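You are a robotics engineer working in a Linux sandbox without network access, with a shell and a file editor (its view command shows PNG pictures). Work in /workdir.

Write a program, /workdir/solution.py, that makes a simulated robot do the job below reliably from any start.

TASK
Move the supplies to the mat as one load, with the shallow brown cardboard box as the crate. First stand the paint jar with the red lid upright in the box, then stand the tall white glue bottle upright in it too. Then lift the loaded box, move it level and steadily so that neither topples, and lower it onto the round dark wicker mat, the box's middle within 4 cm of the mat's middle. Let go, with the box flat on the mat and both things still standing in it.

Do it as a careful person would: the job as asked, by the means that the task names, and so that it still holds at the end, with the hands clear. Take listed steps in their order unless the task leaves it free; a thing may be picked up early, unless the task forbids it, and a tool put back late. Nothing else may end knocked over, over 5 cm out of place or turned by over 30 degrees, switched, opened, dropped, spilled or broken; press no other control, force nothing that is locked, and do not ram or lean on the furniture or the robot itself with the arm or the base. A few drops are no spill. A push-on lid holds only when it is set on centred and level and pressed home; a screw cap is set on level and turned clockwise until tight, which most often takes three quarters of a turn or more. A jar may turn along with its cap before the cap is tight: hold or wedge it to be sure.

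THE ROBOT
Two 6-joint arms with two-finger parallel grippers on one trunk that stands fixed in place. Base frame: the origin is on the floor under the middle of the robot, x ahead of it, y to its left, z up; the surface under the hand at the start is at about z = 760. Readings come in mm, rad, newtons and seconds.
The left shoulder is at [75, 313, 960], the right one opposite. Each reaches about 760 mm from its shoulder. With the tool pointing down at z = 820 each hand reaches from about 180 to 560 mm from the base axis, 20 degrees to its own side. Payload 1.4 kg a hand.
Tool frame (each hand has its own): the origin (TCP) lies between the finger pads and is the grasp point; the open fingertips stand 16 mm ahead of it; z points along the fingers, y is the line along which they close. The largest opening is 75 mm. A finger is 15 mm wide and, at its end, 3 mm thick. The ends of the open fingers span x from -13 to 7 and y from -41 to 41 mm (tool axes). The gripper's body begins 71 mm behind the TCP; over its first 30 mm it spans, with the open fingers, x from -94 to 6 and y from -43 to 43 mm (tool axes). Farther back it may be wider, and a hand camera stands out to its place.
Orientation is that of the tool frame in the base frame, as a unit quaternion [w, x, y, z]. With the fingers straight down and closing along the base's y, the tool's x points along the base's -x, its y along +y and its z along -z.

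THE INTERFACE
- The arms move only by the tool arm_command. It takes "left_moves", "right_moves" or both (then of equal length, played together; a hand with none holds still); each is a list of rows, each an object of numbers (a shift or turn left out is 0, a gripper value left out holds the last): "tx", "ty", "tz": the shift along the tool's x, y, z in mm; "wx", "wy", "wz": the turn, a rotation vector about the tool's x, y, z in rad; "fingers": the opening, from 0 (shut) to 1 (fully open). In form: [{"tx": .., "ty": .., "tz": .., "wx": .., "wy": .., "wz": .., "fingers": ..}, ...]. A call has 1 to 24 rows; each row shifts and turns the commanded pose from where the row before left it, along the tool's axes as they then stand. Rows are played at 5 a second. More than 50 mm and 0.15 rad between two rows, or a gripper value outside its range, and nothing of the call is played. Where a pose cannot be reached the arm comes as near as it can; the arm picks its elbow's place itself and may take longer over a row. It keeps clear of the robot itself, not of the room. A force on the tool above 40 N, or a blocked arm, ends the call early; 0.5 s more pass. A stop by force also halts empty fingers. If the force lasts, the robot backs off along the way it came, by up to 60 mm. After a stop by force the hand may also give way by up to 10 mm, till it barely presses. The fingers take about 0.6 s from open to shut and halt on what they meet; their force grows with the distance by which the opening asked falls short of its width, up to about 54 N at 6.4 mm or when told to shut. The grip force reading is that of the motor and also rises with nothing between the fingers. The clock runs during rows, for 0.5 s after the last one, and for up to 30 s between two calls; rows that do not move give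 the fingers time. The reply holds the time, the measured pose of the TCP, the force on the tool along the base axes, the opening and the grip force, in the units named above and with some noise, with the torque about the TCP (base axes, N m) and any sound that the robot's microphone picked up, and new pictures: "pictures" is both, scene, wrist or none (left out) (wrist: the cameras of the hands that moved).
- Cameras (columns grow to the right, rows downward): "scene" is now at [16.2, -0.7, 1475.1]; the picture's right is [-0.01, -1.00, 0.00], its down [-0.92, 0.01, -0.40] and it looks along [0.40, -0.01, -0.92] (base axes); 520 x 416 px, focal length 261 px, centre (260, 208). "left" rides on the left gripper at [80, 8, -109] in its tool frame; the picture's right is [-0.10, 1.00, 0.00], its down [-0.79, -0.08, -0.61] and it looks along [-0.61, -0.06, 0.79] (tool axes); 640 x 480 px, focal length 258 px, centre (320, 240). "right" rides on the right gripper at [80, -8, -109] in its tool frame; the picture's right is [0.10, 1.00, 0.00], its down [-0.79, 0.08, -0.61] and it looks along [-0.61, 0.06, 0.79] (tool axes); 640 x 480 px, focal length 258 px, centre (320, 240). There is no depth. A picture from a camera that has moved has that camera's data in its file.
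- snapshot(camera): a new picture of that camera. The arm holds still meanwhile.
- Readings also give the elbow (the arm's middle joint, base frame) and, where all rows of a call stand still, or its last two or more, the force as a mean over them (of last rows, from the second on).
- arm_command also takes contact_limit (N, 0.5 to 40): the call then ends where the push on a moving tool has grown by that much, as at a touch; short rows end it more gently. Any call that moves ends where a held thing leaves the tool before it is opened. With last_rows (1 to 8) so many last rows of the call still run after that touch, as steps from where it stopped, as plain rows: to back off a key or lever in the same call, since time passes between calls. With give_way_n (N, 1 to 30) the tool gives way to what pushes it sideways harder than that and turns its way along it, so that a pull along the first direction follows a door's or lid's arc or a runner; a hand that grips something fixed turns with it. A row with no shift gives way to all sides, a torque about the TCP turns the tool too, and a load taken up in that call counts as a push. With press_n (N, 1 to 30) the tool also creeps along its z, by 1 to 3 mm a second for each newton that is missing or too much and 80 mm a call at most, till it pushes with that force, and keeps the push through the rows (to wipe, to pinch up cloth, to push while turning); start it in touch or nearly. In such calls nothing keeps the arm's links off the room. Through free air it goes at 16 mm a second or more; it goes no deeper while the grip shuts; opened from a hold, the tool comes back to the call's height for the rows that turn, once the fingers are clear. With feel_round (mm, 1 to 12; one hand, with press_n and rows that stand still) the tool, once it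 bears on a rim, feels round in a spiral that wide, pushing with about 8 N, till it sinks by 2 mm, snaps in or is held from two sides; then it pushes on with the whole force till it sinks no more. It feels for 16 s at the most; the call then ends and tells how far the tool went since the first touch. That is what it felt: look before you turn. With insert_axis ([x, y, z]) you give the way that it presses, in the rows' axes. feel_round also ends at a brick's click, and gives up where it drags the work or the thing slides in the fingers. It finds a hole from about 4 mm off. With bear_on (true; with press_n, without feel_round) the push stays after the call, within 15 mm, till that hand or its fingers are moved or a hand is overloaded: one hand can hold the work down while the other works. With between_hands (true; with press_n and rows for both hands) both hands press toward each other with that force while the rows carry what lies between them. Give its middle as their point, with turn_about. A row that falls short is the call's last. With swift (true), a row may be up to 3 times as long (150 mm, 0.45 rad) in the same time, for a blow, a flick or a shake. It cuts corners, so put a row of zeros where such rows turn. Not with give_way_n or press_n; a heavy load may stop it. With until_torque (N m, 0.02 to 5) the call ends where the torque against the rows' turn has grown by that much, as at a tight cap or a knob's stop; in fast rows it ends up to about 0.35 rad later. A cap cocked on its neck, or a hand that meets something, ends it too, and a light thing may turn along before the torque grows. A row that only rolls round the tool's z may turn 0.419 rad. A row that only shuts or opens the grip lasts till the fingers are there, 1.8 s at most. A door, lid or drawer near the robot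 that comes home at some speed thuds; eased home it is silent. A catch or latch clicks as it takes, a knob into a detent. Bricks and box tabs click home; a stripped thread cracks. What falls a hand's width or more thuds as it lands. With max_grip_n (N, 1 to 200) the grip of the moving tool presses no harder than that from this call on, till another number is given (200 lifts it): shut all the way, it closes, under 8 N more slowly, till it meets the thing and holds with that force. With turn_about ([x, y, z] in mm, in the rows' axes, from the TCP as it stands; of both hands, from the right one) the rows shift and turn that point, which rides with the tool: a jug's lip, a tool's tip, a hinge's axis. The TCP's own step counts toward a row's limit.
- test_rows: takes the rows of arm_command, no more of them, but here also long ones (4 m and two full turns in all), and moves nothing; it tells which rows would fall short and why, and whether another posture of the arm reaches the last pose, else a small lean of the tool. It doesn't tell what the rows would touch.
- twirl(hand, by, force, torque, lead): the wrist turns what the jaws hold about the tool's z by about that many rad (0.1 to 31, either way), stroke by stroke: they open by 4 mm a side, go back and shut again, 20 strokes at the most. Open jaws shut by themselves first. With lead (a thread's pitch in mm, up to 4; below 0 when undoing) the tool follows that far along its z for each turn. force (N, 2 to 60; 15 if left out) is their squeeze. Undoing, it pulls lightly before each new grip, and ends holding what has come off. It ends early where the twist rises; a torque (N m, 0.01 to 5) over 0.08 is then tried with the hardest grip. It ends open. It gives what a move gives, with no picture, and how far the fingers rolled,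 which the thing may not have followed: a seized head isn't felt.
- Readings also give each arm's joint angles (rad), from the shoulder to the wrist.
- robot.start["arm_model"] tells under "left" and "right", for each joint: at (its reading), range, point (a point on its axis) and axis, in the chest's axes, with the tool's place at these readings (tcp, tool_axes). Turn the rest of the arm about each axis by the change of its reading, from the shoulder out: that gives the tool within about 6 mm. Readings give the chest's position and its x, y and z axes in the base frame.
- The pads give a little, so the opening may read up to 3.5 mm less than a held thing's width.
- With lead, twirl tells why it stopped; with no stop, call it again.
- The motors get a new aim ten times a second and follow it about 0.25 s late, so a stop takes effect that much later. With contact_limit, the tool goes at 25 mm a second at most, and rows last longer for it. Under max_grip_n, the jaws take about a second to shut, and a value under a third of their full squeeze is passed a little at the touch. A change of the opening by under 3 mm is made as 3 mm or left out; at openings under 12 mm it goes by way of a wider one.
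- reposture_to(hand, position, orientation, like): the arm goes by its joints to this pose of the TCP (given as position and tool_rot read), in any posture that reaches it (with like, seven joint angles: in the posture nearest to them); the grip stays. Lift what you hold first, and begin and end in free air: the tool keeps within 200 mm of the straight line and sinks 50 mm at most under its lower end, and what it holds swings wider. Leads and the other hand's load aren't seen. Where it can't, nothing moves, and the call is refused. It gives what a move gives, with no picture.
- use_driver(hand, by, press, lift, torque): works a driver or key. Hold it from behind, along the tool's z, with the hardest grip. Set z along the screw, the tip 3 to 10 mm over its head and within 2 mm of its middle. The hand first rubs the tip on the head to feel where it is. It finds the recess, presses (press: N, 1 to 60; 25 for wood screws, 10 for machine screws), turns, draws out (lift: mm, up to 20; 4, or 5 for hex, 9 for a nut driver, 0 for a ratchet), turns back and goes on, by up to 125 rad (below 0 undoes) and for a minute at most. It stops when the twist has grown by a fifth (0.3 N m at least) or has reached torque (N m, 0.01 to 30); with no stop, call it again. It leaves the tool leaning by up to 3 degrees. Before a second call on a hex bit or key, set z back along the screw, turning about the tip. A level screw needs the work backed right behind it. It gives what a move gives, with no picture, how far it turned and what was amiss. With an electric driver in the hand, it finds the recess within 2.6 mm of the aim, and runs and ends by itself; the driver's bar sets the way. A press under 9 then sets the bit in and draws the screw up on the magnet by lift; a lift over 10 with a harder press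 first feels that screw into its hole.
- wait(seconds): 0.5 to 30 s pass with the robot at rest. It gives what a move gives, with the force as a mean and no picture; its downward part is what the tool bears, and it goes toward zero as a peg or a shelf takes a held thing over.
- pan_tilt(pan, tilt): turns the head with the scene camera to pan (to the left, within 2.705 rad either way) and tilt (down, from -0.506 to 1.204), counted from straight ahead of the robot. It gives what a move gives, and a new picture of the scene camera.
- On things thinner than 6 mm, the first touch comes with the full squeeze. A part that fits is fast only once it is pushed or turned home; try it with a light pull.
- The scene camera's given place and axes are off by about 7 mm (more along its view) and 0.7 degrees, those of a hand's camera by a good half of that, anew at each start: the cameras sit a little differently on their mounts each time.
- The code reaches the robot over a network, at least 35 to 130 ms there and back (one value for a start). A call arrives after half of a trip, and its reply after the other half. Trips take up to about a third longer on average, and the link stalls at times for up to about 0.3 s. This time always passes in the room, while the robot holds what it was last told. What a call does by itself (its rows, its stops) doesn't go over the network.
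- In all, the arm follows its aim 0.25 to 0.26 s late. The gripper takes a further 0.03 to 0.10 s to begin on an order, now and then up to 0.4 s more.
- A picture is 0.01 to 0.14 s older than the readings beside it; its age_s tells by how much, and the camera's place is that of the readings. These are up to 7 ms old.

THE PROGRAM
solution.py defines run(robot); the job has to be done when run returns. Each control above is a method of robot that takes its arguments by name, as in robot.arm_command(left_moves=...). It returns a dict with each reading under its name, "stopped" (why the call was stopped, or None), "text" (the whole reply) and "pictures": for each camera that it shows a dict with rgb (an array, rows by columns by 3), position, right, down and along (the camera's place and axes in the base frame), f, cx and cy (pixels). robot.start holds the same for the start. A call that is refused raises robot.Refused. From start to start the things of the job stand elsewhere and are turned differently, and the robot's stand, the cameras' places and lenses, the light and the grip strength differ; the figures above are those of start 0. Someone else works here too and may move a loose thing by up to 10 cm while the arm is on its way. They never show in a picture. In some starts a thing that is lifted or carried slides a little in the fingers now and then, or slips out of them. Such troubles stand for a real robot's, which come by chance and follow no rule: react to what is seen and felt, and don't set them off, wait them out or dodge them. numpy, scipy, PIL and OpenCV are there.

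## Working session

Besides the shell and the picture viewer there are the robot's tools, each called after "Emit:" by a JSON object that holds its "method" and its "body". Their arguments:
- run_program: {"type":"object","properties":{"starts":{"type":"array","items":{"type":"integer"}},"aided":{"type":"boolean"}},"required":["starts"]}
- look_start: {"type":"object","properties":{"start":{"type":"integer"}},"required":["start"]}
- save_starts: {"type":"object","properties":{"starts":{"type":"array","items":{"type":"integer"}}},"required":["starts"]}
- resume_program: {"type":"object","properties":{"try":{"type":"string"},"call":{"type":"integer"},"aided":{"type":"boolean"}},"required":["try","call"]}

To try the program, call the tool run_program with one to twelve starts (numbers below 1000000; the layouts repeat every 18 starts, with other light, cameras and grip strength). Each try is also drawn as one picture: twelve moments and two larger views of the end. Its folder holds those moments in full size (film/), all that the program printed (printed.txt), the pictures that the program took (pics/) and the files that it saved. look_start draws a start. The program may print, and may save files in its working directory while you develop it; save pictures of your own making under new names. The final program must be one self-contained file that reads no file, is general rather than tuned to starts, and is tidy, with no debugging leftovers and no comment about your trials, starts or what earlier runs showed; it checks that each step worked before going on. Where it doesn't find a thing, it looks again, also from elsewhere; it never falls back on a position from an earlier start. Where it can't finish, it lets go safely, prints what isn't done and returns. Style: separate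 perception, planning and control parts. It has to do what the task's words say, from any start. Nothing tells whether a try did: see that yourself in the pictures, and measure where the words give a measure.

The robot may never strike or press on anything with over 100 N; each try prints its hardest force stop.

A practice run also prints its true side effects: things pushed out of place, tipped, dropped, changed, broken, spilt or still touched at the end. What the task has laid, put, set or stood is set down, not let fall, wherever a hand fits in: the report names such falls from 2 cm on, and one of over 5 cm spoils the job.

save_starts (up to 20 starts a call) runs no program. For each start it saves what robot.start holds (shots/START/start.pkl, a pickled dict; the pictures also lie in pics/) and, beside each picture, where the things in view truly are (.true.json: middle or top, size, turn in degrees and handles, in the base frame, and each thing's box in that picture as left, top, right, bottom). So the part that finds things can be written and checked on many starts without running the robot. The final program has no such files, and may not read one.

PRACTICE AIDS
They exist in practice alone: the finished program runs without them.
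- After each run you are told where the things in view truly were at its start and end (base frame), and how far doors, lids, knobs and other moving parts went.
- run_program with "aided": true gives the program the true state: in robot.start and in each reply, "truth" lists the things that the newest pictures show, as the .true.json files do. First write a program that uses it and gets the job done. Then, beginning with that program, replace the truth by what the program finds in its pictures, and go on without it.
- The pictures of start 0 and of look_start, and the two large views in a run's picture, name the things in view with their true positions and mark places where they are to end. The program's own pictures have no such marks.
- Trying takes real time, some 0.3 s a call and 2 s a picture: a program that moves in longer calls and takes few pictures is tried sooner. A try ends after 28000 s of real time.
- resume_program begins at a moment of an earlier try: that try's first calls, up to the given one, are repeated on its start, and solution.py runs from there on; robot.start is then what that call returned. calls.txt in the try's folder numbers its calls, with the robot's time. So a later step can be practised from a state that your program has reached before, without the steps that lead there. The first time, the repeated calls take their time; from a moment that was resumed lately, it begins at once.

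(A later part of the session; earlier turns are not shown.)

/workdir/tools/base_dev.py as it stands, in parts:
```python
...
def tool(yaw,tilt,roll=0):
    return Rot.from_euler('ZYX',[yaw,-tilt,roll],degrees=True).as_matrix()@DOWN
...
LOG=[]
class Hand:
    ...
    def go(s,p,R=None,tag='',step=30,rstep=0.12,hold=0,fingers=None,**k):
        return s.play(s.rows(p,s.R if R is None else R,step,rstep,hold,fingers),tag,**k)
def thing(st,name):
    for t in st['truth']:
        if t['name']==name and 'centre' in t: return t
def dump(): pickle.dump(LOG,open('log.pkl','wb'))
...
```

```bash
cd /workdir && head -n 105 runs/003_start1/printed.txt | cut -c1-220
```

```text
up left t 1.2 cmd [ 319.3  232.9 1006.1] meas-cmd [-0.6  0.2 -0.1] rot [-0.3  0.3 -0.2] F [5.1, 0.4, 2.8] T [-0.07, 0.11, -0.06] w 75.0 0.2 None
park right t 4.9 cmd [ 200. -560.  980.] meas-cmd [-1.3  4.9  1. ] rot [0.2 0.4 0. ] F [-1.8, 6.1, -3.2] T [-0.08, 0.06, 0.02] w 75.0 0.1 None
park left t 7.9 cmd [ 200.  560. 1010.] meas-cmd [-1.8 -3.3  0.7] rot [ 0.4 -0.4 -0.1] F [-2.1, -6.0, -4.1] T [0.09, 0.01, -0.03] w 75.0 0.0 None
over left t 12.6 cmd [ 482.  238. 1000.] meas-cmd [1.6 8.  3.1] rot [-0.1 -0.2  0.9] F [-9.8, -0.3, -5.9] T [-0.03, -0.07, 0.06] w 75.0 0.0 None
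pre left t 14.1 cmd [502. 238. 865.] meas-cmd [ 4.1 -1.5  3.6] rot [ 0.  -0.4  0.1] F [-1.6, 1.0, 2.0] T [0.04, 0.1, 0.0] w 75.0 0.0 None
pre left t 14.9 cmd [502. 238. 865.] meas-cmd [-1.8 -0.3 -3.1] rot [ 0.1  0.5 -0.2] F [1.8, -0.1, 1.6] T [0.06, 0.04, 0.06] w 75.0 0.1 None
at left t 16.3 cmd [502. 238. 812.] meas-cmd [-0.4  0.1  3.3] rot [ 0.  -0.3 -0. ] F [-3.5, 0.5, 1.8] T [0.0, 0.04, 0.08] w 75.0 0.1 None
grip left t 18.3 cmd [502. 238. 812.] meas-cmd [-0.6 -0.7  2.6] rot [-0.1 -0.3 -0.3] F [-0.3, -0.6, 2.1] T [0.02, 0.05, 0.03] w 58.5 29.5 None
       barn red paint jar [503.0, 240.0, 794.0] yaw 69.0 tilt 0 [760.0, 828.0]
       glue bottle [375.0, 310.0, 847.0] yaw -82.0 tilt 0 [760.0, 935.0]
       gift box [490.0, 60.0, 790.0] yaw 0.0 tilt 0 [760.0, 820.0]
lift left t 20.1 cmd [502. 238. 900.] meas-cmd [ -6.4  -0.1 -20.2] rot [ 0.5  2.8 -0.2] F [-0.8, 0.1, -4.0] T [-0.02, -0.07, -0.01] w 58.5 29.7 None
       barn red paint jar [496.0, 241.0, 859.0] yaw 69.0 tilt 3 [822.0, 895.0]
       glue bottle [375.0, 310.0, 847.0] yaw -82.0 tilt 0 [760.0, 935.0]
       gift box [490.0, 60.0, 790.0] yaw 0.0 tilt 0 [760.0, 820.0]
over box left t 22.9 cmd [430.  50. 900.] meas-cmd [1.3 2.7 9.4] rot [ 0.  -1.3 -0. ] F [-7.6, 6.6, -3.7] T [-0.13, -0.01, -0.08] w 58.5 29.6 None
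over box left t 23.7 cmd [430.  50. 900.] meas-cmd [1.1 1.2 1.7] rot [ 0.  -0.6 -0. ] F [-7.3, 5.0, -2.1] T [0.03, -0.06, -0.04] w 58.5 30.0 None
       barn red paint jar [436.0, 62.0, 880.0] yaw 69.0 tilt 2 [845.0, 916.0]
       glue bottle [375.0, 310.0, 847.0] yaw -82.0 tilt 0 [760.0, 935.0]
       gift box [490.0, 60.0, 790.0] yaw 0.0 tilt 0 [760.0, 820.0]
low left t 25.3 cmd [430.  50. 830.] meas-cmd [ 3.5 -2.4  3. ] rot [-0.1 -0.3  0.1] F [2.4, -1.9, 0.3] T [0.07, 0.08, -0.03] w 58.5 29.6 None
       barn red paint jar [439.0, 59.0, 812.0] yaw 69.0 tilt 2 [776.0, 847.0]
       glue bottle [375.0, 310.0, 847.0] yaw -82.0 tilt 0 [760.0, 935.0]
       gift box [490.0, 60.0, 790.0] yaw 0.0 tilt 0 [760.0, 820.0]
touch left t 26.6 cmd [430.  50. 800.] meas-cmd [ 1.4 -0.9 20. ] rot [0.4 0.3 0. ] F [0.0, 1.4, -0.4] T [-0.03, -0.03, 0.01] w 58.5 29.4 stopped in row 4 (left hand): the force on the tool changed by as much as was asked
   ! stopped in row 4 (left hand): the force on the tool changed by as much as was asked; the commanded pose now lies on the row's line, as far along as the tool got
       barn red paint jar [436.0, 60.0, 799.0] yaw 69.0 tilt 2 [764.0, 834.0]
       glue bottle [375.0, 310.0, 847.0] yaw -82.0 tilt 0 [760.0, 935.0]
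       gift box [490.0, 60.0, 790.0] yaw 0.0 tilt 0 [760.0, 820.0]
open left t 28.0 cmd [430.  50. 800.] meas-cmd [ 1.4 -0.9 20.1] rot [0.5 0.2 0. ] F [0.7, 0.9, -0.2] T [-0.03, 0.05, -0.01] w 75.0 0.0 None
       barn red paint jar [436.0, 62.0, 798.0] yaw 70.0 tilt 0 [764.0, 832.0]
       glue bottle [375.0, 310.0, 847.0] yaw -82.0 tilt 0 [760.0, 935.0]
       gift box [490.0, 60.0, 790.0] yaw 0.0 tilt 0 [760.0, 820.0]
up left t 30.4 cmd [ 430.   50. 1000.] meas-cmd [-0.3  1.7  7.9] rot [-0.4 -0.9  0. ] F [1.5, -0.9, 1.4] T [0.05, -0.03, -0.03] w 75.0 0.0 None
       barn red paint jar [436.0, 62.0, 798.0] yaw 70.0 tilt 0 [764.0, 832.0]
       glue bottle [375.0, 310.0, 847.0] yaw -82.0 tilt 0 [760.0, 935.0]
       gift box [490.0, 60.0, 790.0] yaw 0.0 tilt 0 [760.0, 820.0]
over left t 33.0 cmd [345. 310. 990.] meas-cmd [ 0.7 -2.6 -3.5] rot [ 0.4  1.3 -0. ] F [1.0, -1.6, -1.0] T [0.04, 0.02, 0.07] w 75.0 0.0 None
pre left t 34.0 cmd [355. 310. 950.] meas-cmd [1.2 0.8 4.6] rot [-0.1 -0.9 -0.3] F [0.4, -1.8, 1.6] T [0.02, 0.1, 0.09] w 75.0 0.1 None
pre left t 34.7 cmd [355. 310. 950.] meas-cmd [-0.2  0.8 -0.4] rot [-0.2 -0.4  0.1] F [0.8, -0.1, 1.0] T [-0.01, 0.06, 0.0] w 75.0 0.0 None
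at left t 36.1 cmd [375. 310. 897.] meas-cmd [-1.4  0.2  0.5] rot [-0.2  0.1  0.1] F [1.4, 1.2, 2.5] T [0.0, 0.09, -0.01] w 75.0 0.1 None
at left t 36.9 cmd [375. 310. 897.] meas-cmd [-0.8 -1.2 -1.7] rot [ 0.2  0.3 -0. ] F [-1.7, -0.2, 3.0] T [-0.04, 0.08, -0.02] w 75.0 0.1 None
grip left t 39.3 cmd [375. 310. 897.] meas-cmd [ 8.2 -0.7  9.2] rot [ 0.4 -2.7 -0. ] F [-2.2, -0.4, 6.2] T [-0.07, 0.1, 0.0] w 29.1 40.4 None
       barn red paint jar [436.0, 62.0, 798.0] yaw 70.0 tilt 0 [764.0, 832.0]
       glue bottle [387.0, 309.0, 848.0] yaw -69.0 tilt 3 [759.0, 937.0]
       gift box [490.0, 60.0, 790.0] yaw 0.0 tilt 0 [760.0, 820.0]
lift left t 41.0 cmd [375. 310. 990.] meas-cmd [ -8.1  -0.7 -23.4] rot [-0.1  4.8  0. ] F [-2.4, -0.6, -5.4] T [-0.04, -0.13, 0.03] w 29.1 40.0 None
       barn red paint jar [436.0, 62.0, 798.0] yaw 70.0 tilt 0 [764.0, 832.0]
       glue bottle [363.0, 307.0, 909.0] yaw -70.0 tilt 10 [817.0, 1000.0]
       gift box [490.0, 60.0, 790.0] yaw 0.0 tilt 0 [760.0, 820.0]
over box left t 44.5 cmd [520.  90. 990.] meas-cmd [0.6 2.5 6.9] rot [ 0.3 -0.1 -0.2] F [-11.4, 6.1, -9.0] T [-0.08, -0.1, -0.09] w 29.0 39.6 None
over box left t 45.2 cmd [520.  90. 990.] meas-cmd [ 0.3  2.  -8.3] rot [0.6 1.1 0.2] F [7.4, -3.7, 0.0] T [-0.01, 0.03, -0.02] w 29.0 39.8 None
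       barn red paint jar [436.0, 62.0, 798.0] yaw 70.0 tilt 0 [764.0, 832.0]
       glue bottle [522.0, 101.0, 921.0] yaw -73.0 tilt 5 [830.0, 1011.0]
       gift box [490.0, 60.0, 790.0] yaw 0.0 tilt 0 [760.0, 820.0]
low left t 46.8 cmd [520.  90. 915.] meas-cmd [-0.8 -0.3 -1.5] rot [0.3 0.4 0.1] F [9.4, -3.6, 0.3] T [0.0, 0.09, -0.04] w 29.0 38.9 None
       barn red paint jar [436.0, 62.0, 798.0] yaw 70.0 tilt 0 [764.0, 832.0]
       glue bottle [523.0, 98.0, 853.0] yaw -73.0 tilt 4 [763.0, 943.0]
       gift box [490.0, 60.0, 790.0] yaw 0.0 tilt 0 [760.0, 820.0]
touch left t 47.9 cmd [520.  90. 880.] meas-cmd [-1.8  1.1 31.8] rot [0.3 0.7 0.1] F [-2.8, 2.4, -2.1] T [-0.08, -0.05, -0.01] w 29.0 39.6 stopped in row 3 (left hand): the force on the tool changed by as much as was ask
   ! stopped in row 3 (left hand): the force on the tool changed by as much as was asked; the commanded pose now lies on the row's line, as far along as the tool got
       barn red paint jar [436.0, 62.0, 798.0] yaw 70.0 tilt 0 [764.0, 832.0]
       glue bottle [521.0, 99.0, 853.0] yaw -73.0 tilt 4 [763.0, 943.0]
       gift box [490.0, 60.0, 790.0] yaw 0.0 tilt 0 [760.0, 820.0]
open left t 49.3 cmd [520.  90. 880.] meas-cmd [-0.9  0.3 33.8] rot [0.2 0.5 0.1] F [2.1, -1.5, -0.1] T [0.04, 0.04, 0.03] w 74.6 0.1 None
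       barn red paint jar [436.0, 62.0, 798.0] yaw 70.0 tilt 0 [764.0, 832.0]
       glue bottle [515.0, 102.0, 851.0] yaw -73.0 tilt 0 [764.0, 939.0]
       gift box [490.0, 60.0, 790.0] yaw 0.0 tilt 0 [760.0, 820.0]
up left t 50.9 cmd [490.  90. 990.] meas-cmd [  0.2  -0.1 -11.1] rot [ 0.6  1.3 -0.2] F [-1.6, 1.5, -4.5] T [-0.04, -0.06, -0.04] w 74.6 0.0 None
       barn red paint jar [436.0, 62.0, 798.0] yaw 70.0 tilt 0 [764.0, 832.0]
       glue bottle [515.0, 102.0, 851.0] yaw -73.0 tilt 0 [764.0, 939.0]
       gift box [490.0, 60.0, 790.0] yaw 0.0 tilt 0 [760.0, 820.0]
park left t 55.4 cmd [ 200.  560. 1010.] meas-cmd [-0.9 -1.7 -1.5] rot [-0.2 -1.3  0.1] F [-2.2, -6.2, -4.7] T [0.05, 0.01, 0.06] w 74.6 0.0 None
over right t 59.7 cmd [460.  -53.5 950. ] meas-cmd [-1.1 -1.9  0.8] rot [ 0.3 -0.2 -0.5] F [-7.3, -7.0, -3.4] T [0.11, -0.03, 0.04] w 75.0 0.1 None
pre right t 61.1 cmd [475.  -23.5 860. ] meas-cmd [ 2.3 -0.3  5.1] rot [ 0.  -0.1  0.4] F [0.1, -2.5, 1.8] T [-0.01, 0.08, 0.08] w 38.0 0.0 None
pre right t 61.9 cmd [475.  -23.5 860. ] meas-cmd [ 1.4  0.1 -0.1] rot [ 0.  -0.1  0.4] F [2.7, 0.1, 2.1] T [-0.07, 0.12, 0.08] w 38.0 0.1 None
at right t 63.5 cmd [490.  -23.5 795. ] meas-cmd [-2.8  3.   0.6] rot [-0.2 -0.3 -0.2] F [-0.8, 0.5, 2.3] T [0.02, 0.08, 0.0] w 38.0 0.1 None
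at right t 64.2 cmd [490.  -23.5 795. ] meas-cmd [ 0.6 -0.9 -0.9] rot [-0.1 -0.3 -0.4] F [-6.9, -3.2, 2.4] T [0.04, -0.07, -0.1] w 38.0 0.1 None
grip right t 66.0 cmd [490.  -23.5 795. ] meas-cmd [ 0.  -1.2 -1.8] rot [ 0.   0.  -0.6] F [1.3, 3.2, 2.0] T [-0.06, 0.15, -0.22] w 2.4 49.9 None
       barn red paint jar [436.0, 58.0, 798.0] yaw 70.0 tilt 0 [764.0, 832.0]
       glue bottle [515.0, 99.0, 851.0] yaw -73.0 tilt 0 [764.0, 939.0]
       gift box [490.0, 56.0, 790.0] yaw 0.0 tilt 0 [760.0, 820.0]
lift right t 67.2 cmd [490.  -23.5 810. ] meas-cmd [  0.5  -2.1 -14.9] rot [-0.2  0.  -0.6] F [-4.0, -1.6, -3.3] T [0.02, -0.22, -0.11] w 2.3 50.2 None
       barn red paint jar [436.0, 57.0, 799.0] yaw 70.0 tilt 0 [764.0, 833.0]
       glue bottle [515.0, 99.0, 852.0] yaw -72.0 tilt 0 [764.0, 940.0]
       gift box [490.0, 56.0, 791.0] yaw 1.0 tilt 0 [760.0, 821.0]
lift right t 68.4 cmd [490.  -23.5 825. ] meas-cmd [ -0.1  -4.6 -24.5] rot [-1.2  0.5 -0.3] F [0.5, 0.4, -4.1] T [-0.01, -0.36, 0.01] w 2.3 49.8 None
       barn red paint jar [435.0, 54.0, 802.0] yaw 71.0 tilt 2 [767.0, 837.0]
       glue bottle [514.0, 98.0, 854.0] yaw -72.0 tilt 2 [765.0, 942.0]
       gift box [488.0, 53.0, 794.0] yaw 1.0 tilt 2 [760.0, 827.0]
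lift right t 69.6 cmd [490.  -23.5 840. ] meas-cmd [ -4.6  -8.7 -31.5] rot [-2.6  1.9 -0.2] F [-5.4, -4.3, -5.7] T [-0.15, -0.3, -0.02] w 2.3 49.5 None
       barn red paint jar [431.0, 50.0, 809.0] yaw 71.0 tilt 4 [773.0, 845.0]
       glue bottle [511.0, 95.0, 858.0] yaw -72.0 tilt 4 [768.0, 947.0]
       gift box [484.0, 48.0, 799.0] yaw 1.0 tilt 4 [760.0, 839.0]
lift right t 70.8 cmd [490.  -23.5 855. ] meas-cmd [ -9.7 -13.6 -37.7] rot [-4.   3.3 -0.2] F [-1.9, -1.3, -7.2] T [-0.25, -0.24, -0.03] w 2.4 50.0 None
       barn red paint jar [425.0, 45.0, 817.0] yaw 71.0 tilt 6 [779.0, 854.0]
       glue bottle [507.0, 92.0, 861.0] yaw -72.0 tilt 6 [771.0, 952.0]
       gift box [478.0, 43.0, 806.0] yaw 1.0 tilt 6 [760.0, 851.0]
lift right t 71.9 cmd [490.  -23.5 870. ] meas-cmd [-10.5 -14.2 -31.4] rot [-4.   3.7  0.2] F [0.3, -0.6, -3.3] T [0.05, -0.03, 0.01] w 7.3 1.3 None
       barn red paint jar [421.0, 47.0, 798.0] yaw 71.0 tilt 0 [764.0, 832.0]
       glue bottle [500.0, 82.0, 853.0] yaw -62.0 tilt 5 [763.0, 943.0]
       gift box [477.0, 40.0, 790.0] yaw 4.0 tilt 0 [760.0, 820.0]
       barn red paint jar [422.0, 48.0, 798.0] yaw 71.0 tilt 0 [764.0, 833.0]
       glue bottle [499.0, 90.0, 852.0] yaw -61.0 tilt 0 [764.0, 939.0]
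       gift box [477.0, 43.0, 790.0] yaw 4.0 tilt 0 [760.0, 821.0]
```

View /workdir/runs/003_start1/film.png

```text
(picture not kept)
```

```bash
cd /workdir && sed -n 105,112p runs/003_start1/printed.txt | cut -c1-400; python3 - <<'E'
import pickle, numpy as np
from PIL import Image
L=pickle.load(open('runs/003_start1/log.pkl','rb'))
ims=[]
for t in L:
    if t[1]=='right' and t[0] in('grip','lift','carry'):
        print(t[0],t[4]['right_joint angles'],[l for l in t[4]['text'].split('\n') if not l.startswith(('left_','right_','chest','time','head'))])
        ims.append(t[4]['pictures']['right']['rgb'])
Image.fromarray(np.vstack([np.hstack(ims[:3]),np.hstack(ims[3:6])])).save('view/a.png')
E
```

```text
       gift box [477.0, 43.0, 790.0] yaw 4.0 tilt 0 [760.0, 821.0]
carry right t 77.3 cmd [ 540.  -333.5  870. ] meas-cmd [-39.8 251.9 -12.3] rot [-1.   1.  -0.2] F [-0.8, -0.5, 0.4] T [-0.03, 0.02, -0.02] w 0.0 38.4 stopped in row 4 (right hand): the held thing left the tool; the commanded pose is now the measured one
       barn red paint jar [428.0, 30.0, 798.0] yaw 73.0 tilt 0 [764.0, 832.0]
       glue bottle [504.0, 78.0, 851.0] yaw -60.0 tilt 0 [764.0, 939.0]
       gift box [483.0, 32.0, 790.0] yaw 6.0 tilt 0 [760.0, 820.0]
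lower right t 78.7 cmd [ 540.  -333.5  858. ] meas-cmd [-38.7 252.1  -6. ] rot [-0.7  0.5 -0.4] F [-4.9, -1.8, 0.1] T [0.0, -0.02, -0.05] w 0.0 38.0 None
       barn red paint jar [428.0, 30.0, 798.0] yaw 73.0 tilt 0 [764.0, 832.0]
       glue bottle [504.0, 78.0, 851.0] yaw -60.0 tilt 0 [764.0, 939.0]
grip [0.604, 0.89, 0.0, 1.306, 0.583, 1.817, 0.569] ["right joints allow a turn about the tool's z of: [1.396, -2.618]"]
lift [0.604, 0.888, 0.0, 1.299, 0.593, 1.82, 0.567] ["right joints allow a turn about the tool's z of: [1.396, -2.618]"]
lift [0.602, 0.888, 0.0, 1.274, 0.632, 1.827, 0.559] ["right joints allow a turn about the tool's z of: [1.396, -2.618]"]
lift [0.602, 0.883, 0.0, 1.244, 0.702, 1.833, 0.557] ["right joints allow a turn about the tool's z of: [1.396, -2.618]"]
lift [0.602, 0.874, 0.0, 1.218, 0.768, 1.836, 0.552] ["right joints allow a turn about the tool's z of: [1.396, -2.618]"]
lift [0.6, 0.848, 0.0, 1.178, 0.836, 1.831, 0.545] ["right joints allow a turn about the tool's z of: [1.396, -2.618]"]
carry [0.492, 0.733, 0.0, 1.316, 0.724, 1.78, 0.454] ["right joints allow a turn about the tool's z of: [1.571, -2.618]", 'stopped in row 4 (right hand): the held thing left the tool; the commanded pose is now the measured one']
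```

View /workdir/view/a.png

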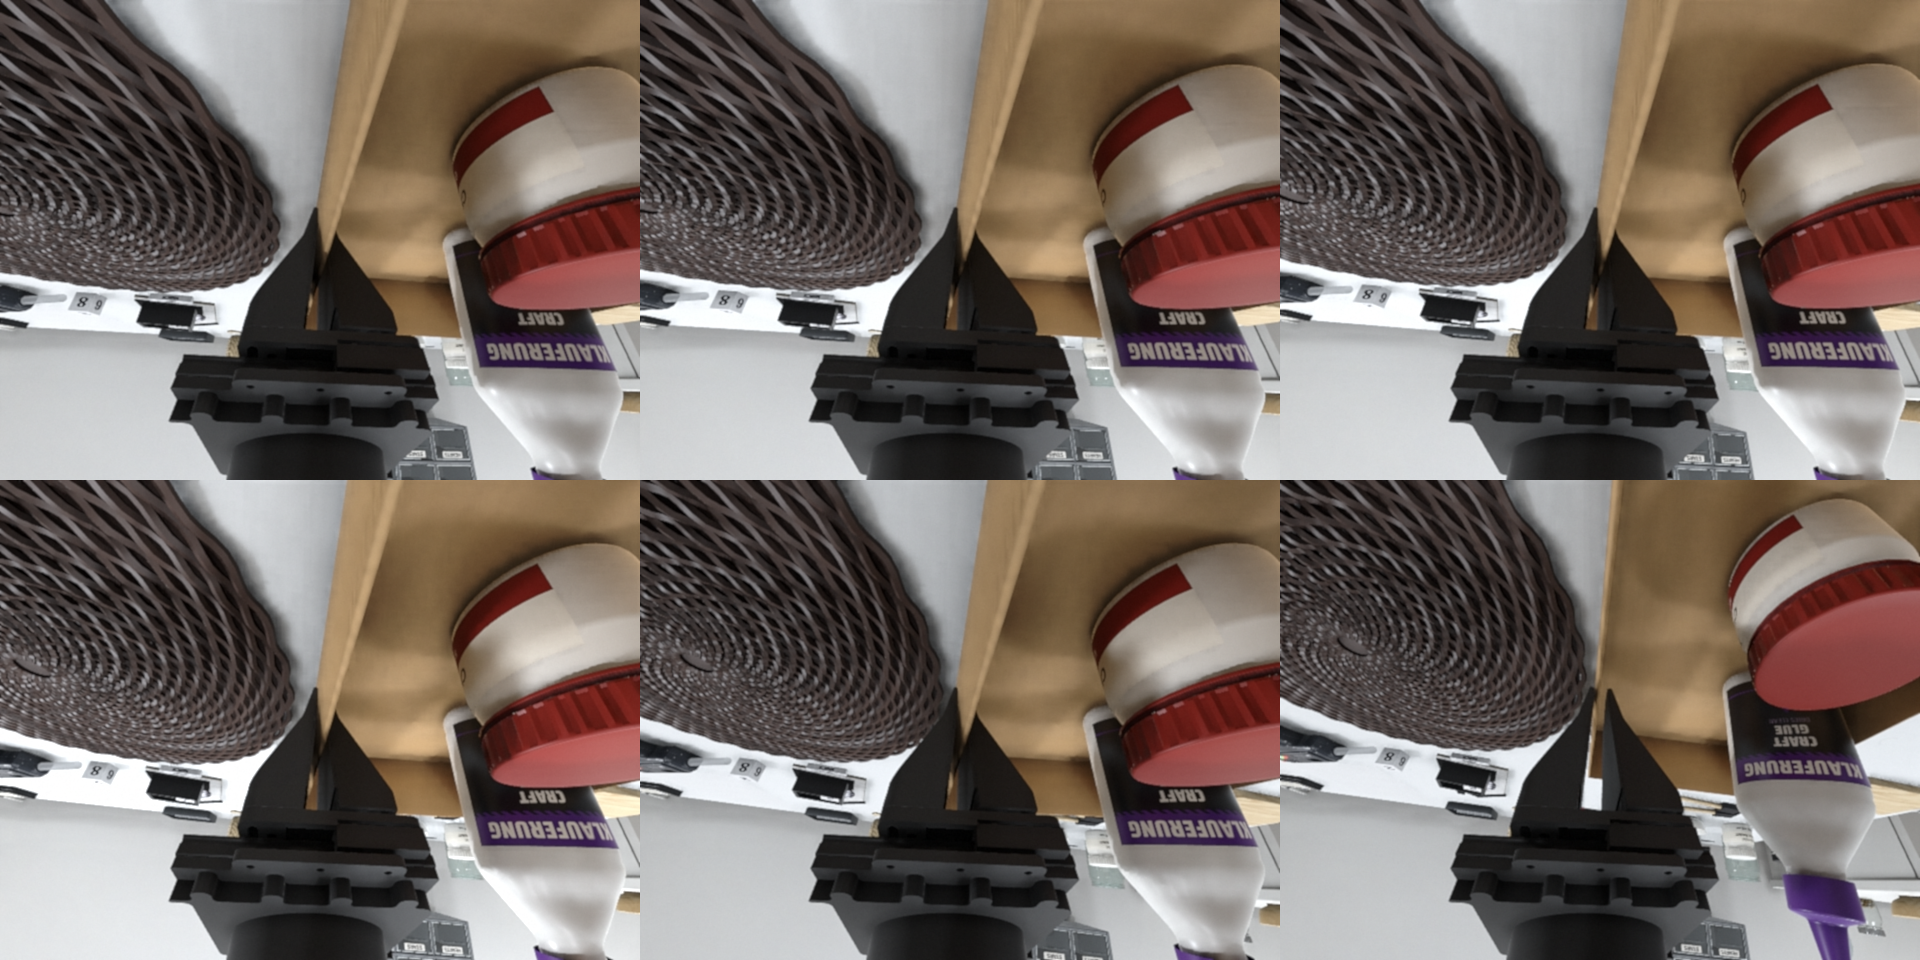

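```bash
cd /workdir && python3 - <<'E'
import pickle, numpy as np, cv2
from PIL import Image
L=pickle.load(open('runs/002_start1/log.pkl','rb'))
im=np.array(Image.open('runs/002_start1/pics/017_left.png').convert('RGB'))[130:370,220:370]
a=cv2.resize(im[::-1,::-1],None,fx=4,fy=4,interpolation=cv2.INTER_CUBIC)
L=pickle.load(open('runs/003_start1/log.pkl','rb'))
ims=[t[4]['pictures']['left']['rgb'] for t in L if t[1]=='left' and 'left' in t[4].get('pictures',{})]
print([(i,t[0]) for i,t in enumerate([t for t in L if t[1]=='left' and 'left' in t[4].get('pictures',{})])])
b=np.vstack([np.hstack([ims[2],ims[5]]),np.hstack([ims[12],ims[13]])])
Image.fromarray(np.hstack([a,b])).save('view/a.png')
E
```

```text
[(0, 'over'), (1, 'pre'), (2, 'at'), (3, 'grip'), (4, 'lift'), (5, 'over box'), (6, 'low'), (7, 'touch'), (8, 'open'), (9, 'up'), (10, 'over'), (11, 'pre'), (12, 'at'), (13, 'grip'), (14, 'lift'), (15, 'over box'), (16, 'low'), (17, 'touch'), (18, 'open'), (19, 'up')]
```

View /workdir/view/a.png

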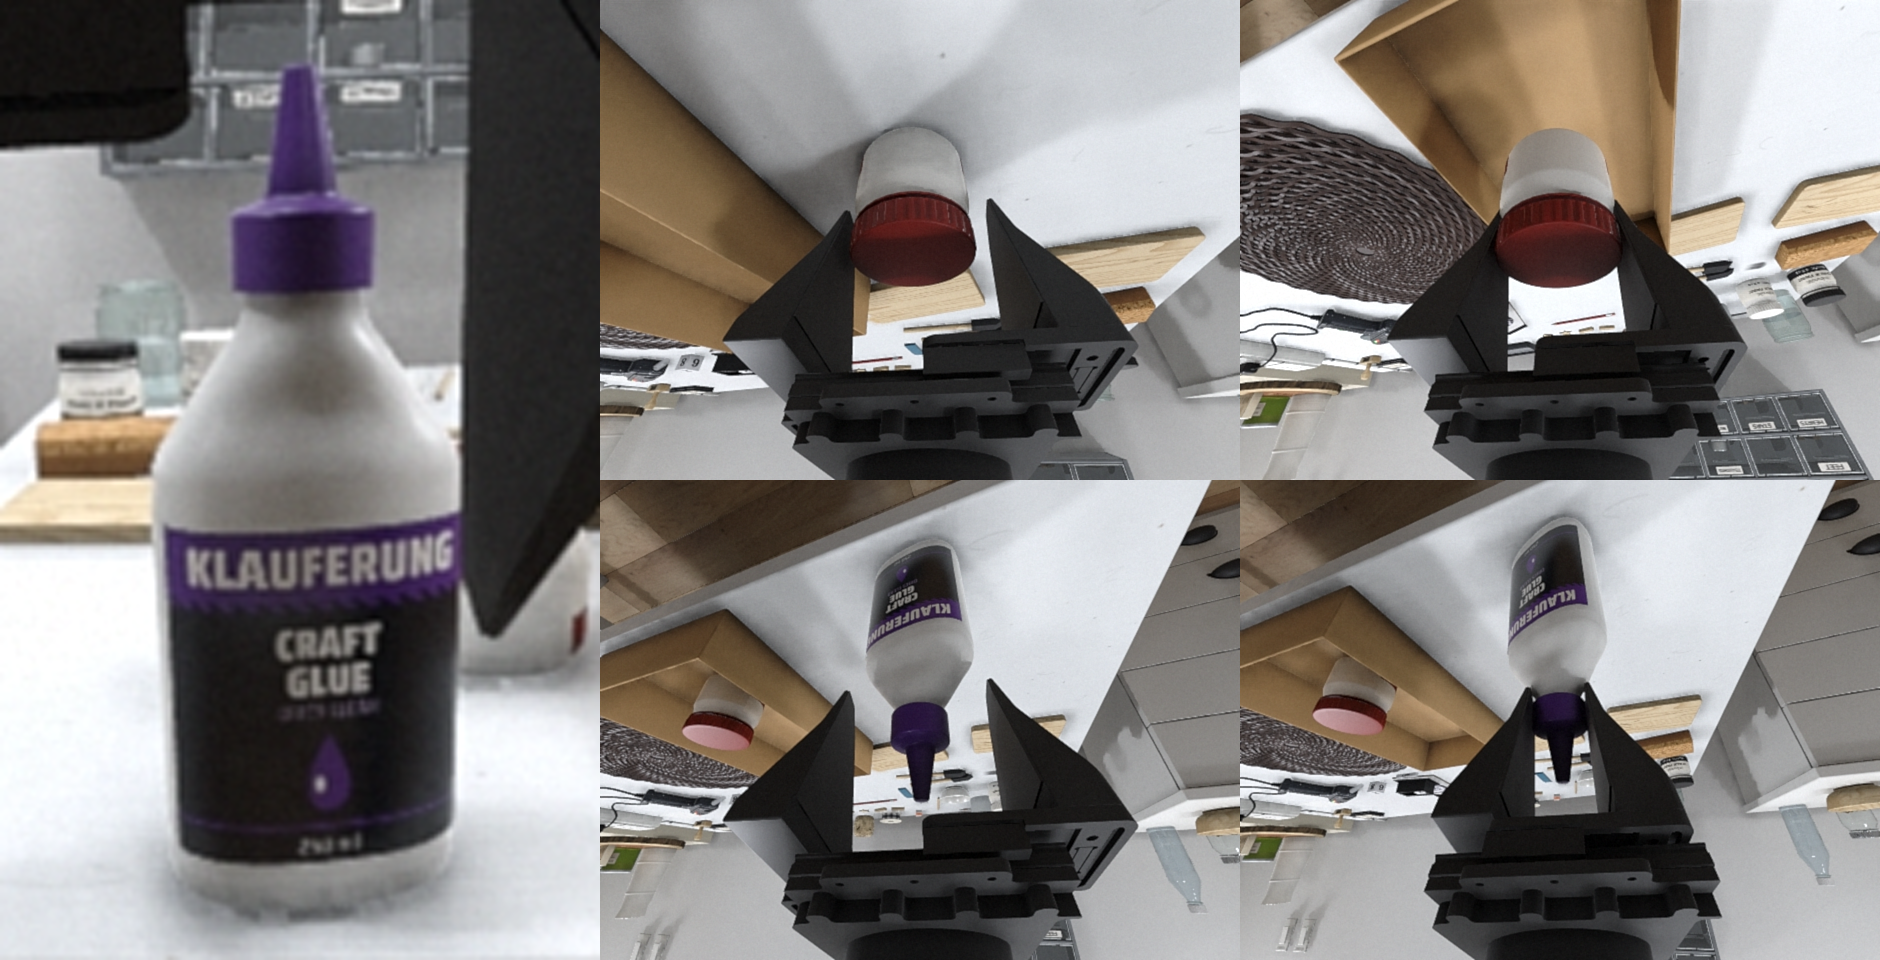

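```bash
cd /workdir && cat tools/base_dev.py > solution.py; cat >> solution.py <<'E'
def run(robot):
    st=robot.start
    LOG.append(('start','',0,0,st))
    L=Hand(robot,'left');R=Hand(robot,'right')
    L.go([L.p[0],L.p[1],1030],tool(0,30),tag='up')
    R.go([R.p[0],R.p[1],1000],tool(0,20),tag='up')
    R.go([330,-400,1000],tool(-20,20),tag='park')
    R.go([200,-580,1000],tool(-60,20),tag='park')
    L.go([330,450,1030],tool(30,30),tag='park')
    L.go([200,600,1030],tool(60,30),tag='park')
    r=robot.pan_tilt(pan=0,tilt=1.0); LOG.append(('scene','',0,0,r))
    jar=np.array(thing(r,'barn red paint jar')['centre']); bot=np.array(thing(r,'glue bottle')['centre']); box=np.array(thing(r,'gift box')['centre'])
    L.go([330,450,1030],tool(30,30),tag='via')
    for p,T in [([400,300,1030],tool(0,20)),([400,250,1030],tool(-30,25)),([bot[0]-30,bot[1]+20,1000],tool(-30,35)),([450,250,1000],tool(-70,40)),([jar[0],jar[1],1000],tool(-20,20)),([box[0],box[1]+40,1000],tool(-30,25)),([box[0],box[1],1000],tool(-80,40)),([box[0],box[1],900],tool(-30,30)),([box[0],box[1],1000],tool(0,40))]:
        L.go(p,T,tag='view',pictures='wrist')
    L.go([330,450,1030],tool(30,30),tag='park')
    L.go([200,600,1030],tool(60,30),tag='park')
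    R.go([330,-400,1000],tool(-20,20),tag='via')
    for p,T in [([400,-250,1000],tool(20,15)),([box[0]-20,box[1]-100,1000],tool(0,30)),([box[0]-20,box[1]-100,1000],tool(30,20)),([box[0]-20,box[1]-85,900],tool(0,25)),([box[0],box[1]-85,850],tool(0,25)),([box[0]+50,box[1]-395,850],tool(0,25))]:
        R.go(p,T,tag='view',pictures='wrist')
    R.go(R.p+[0,0,20],tag='shut',fingers=0,hold=4,pictures='wrist')
    dump()
E
```

```text
(no output)
```

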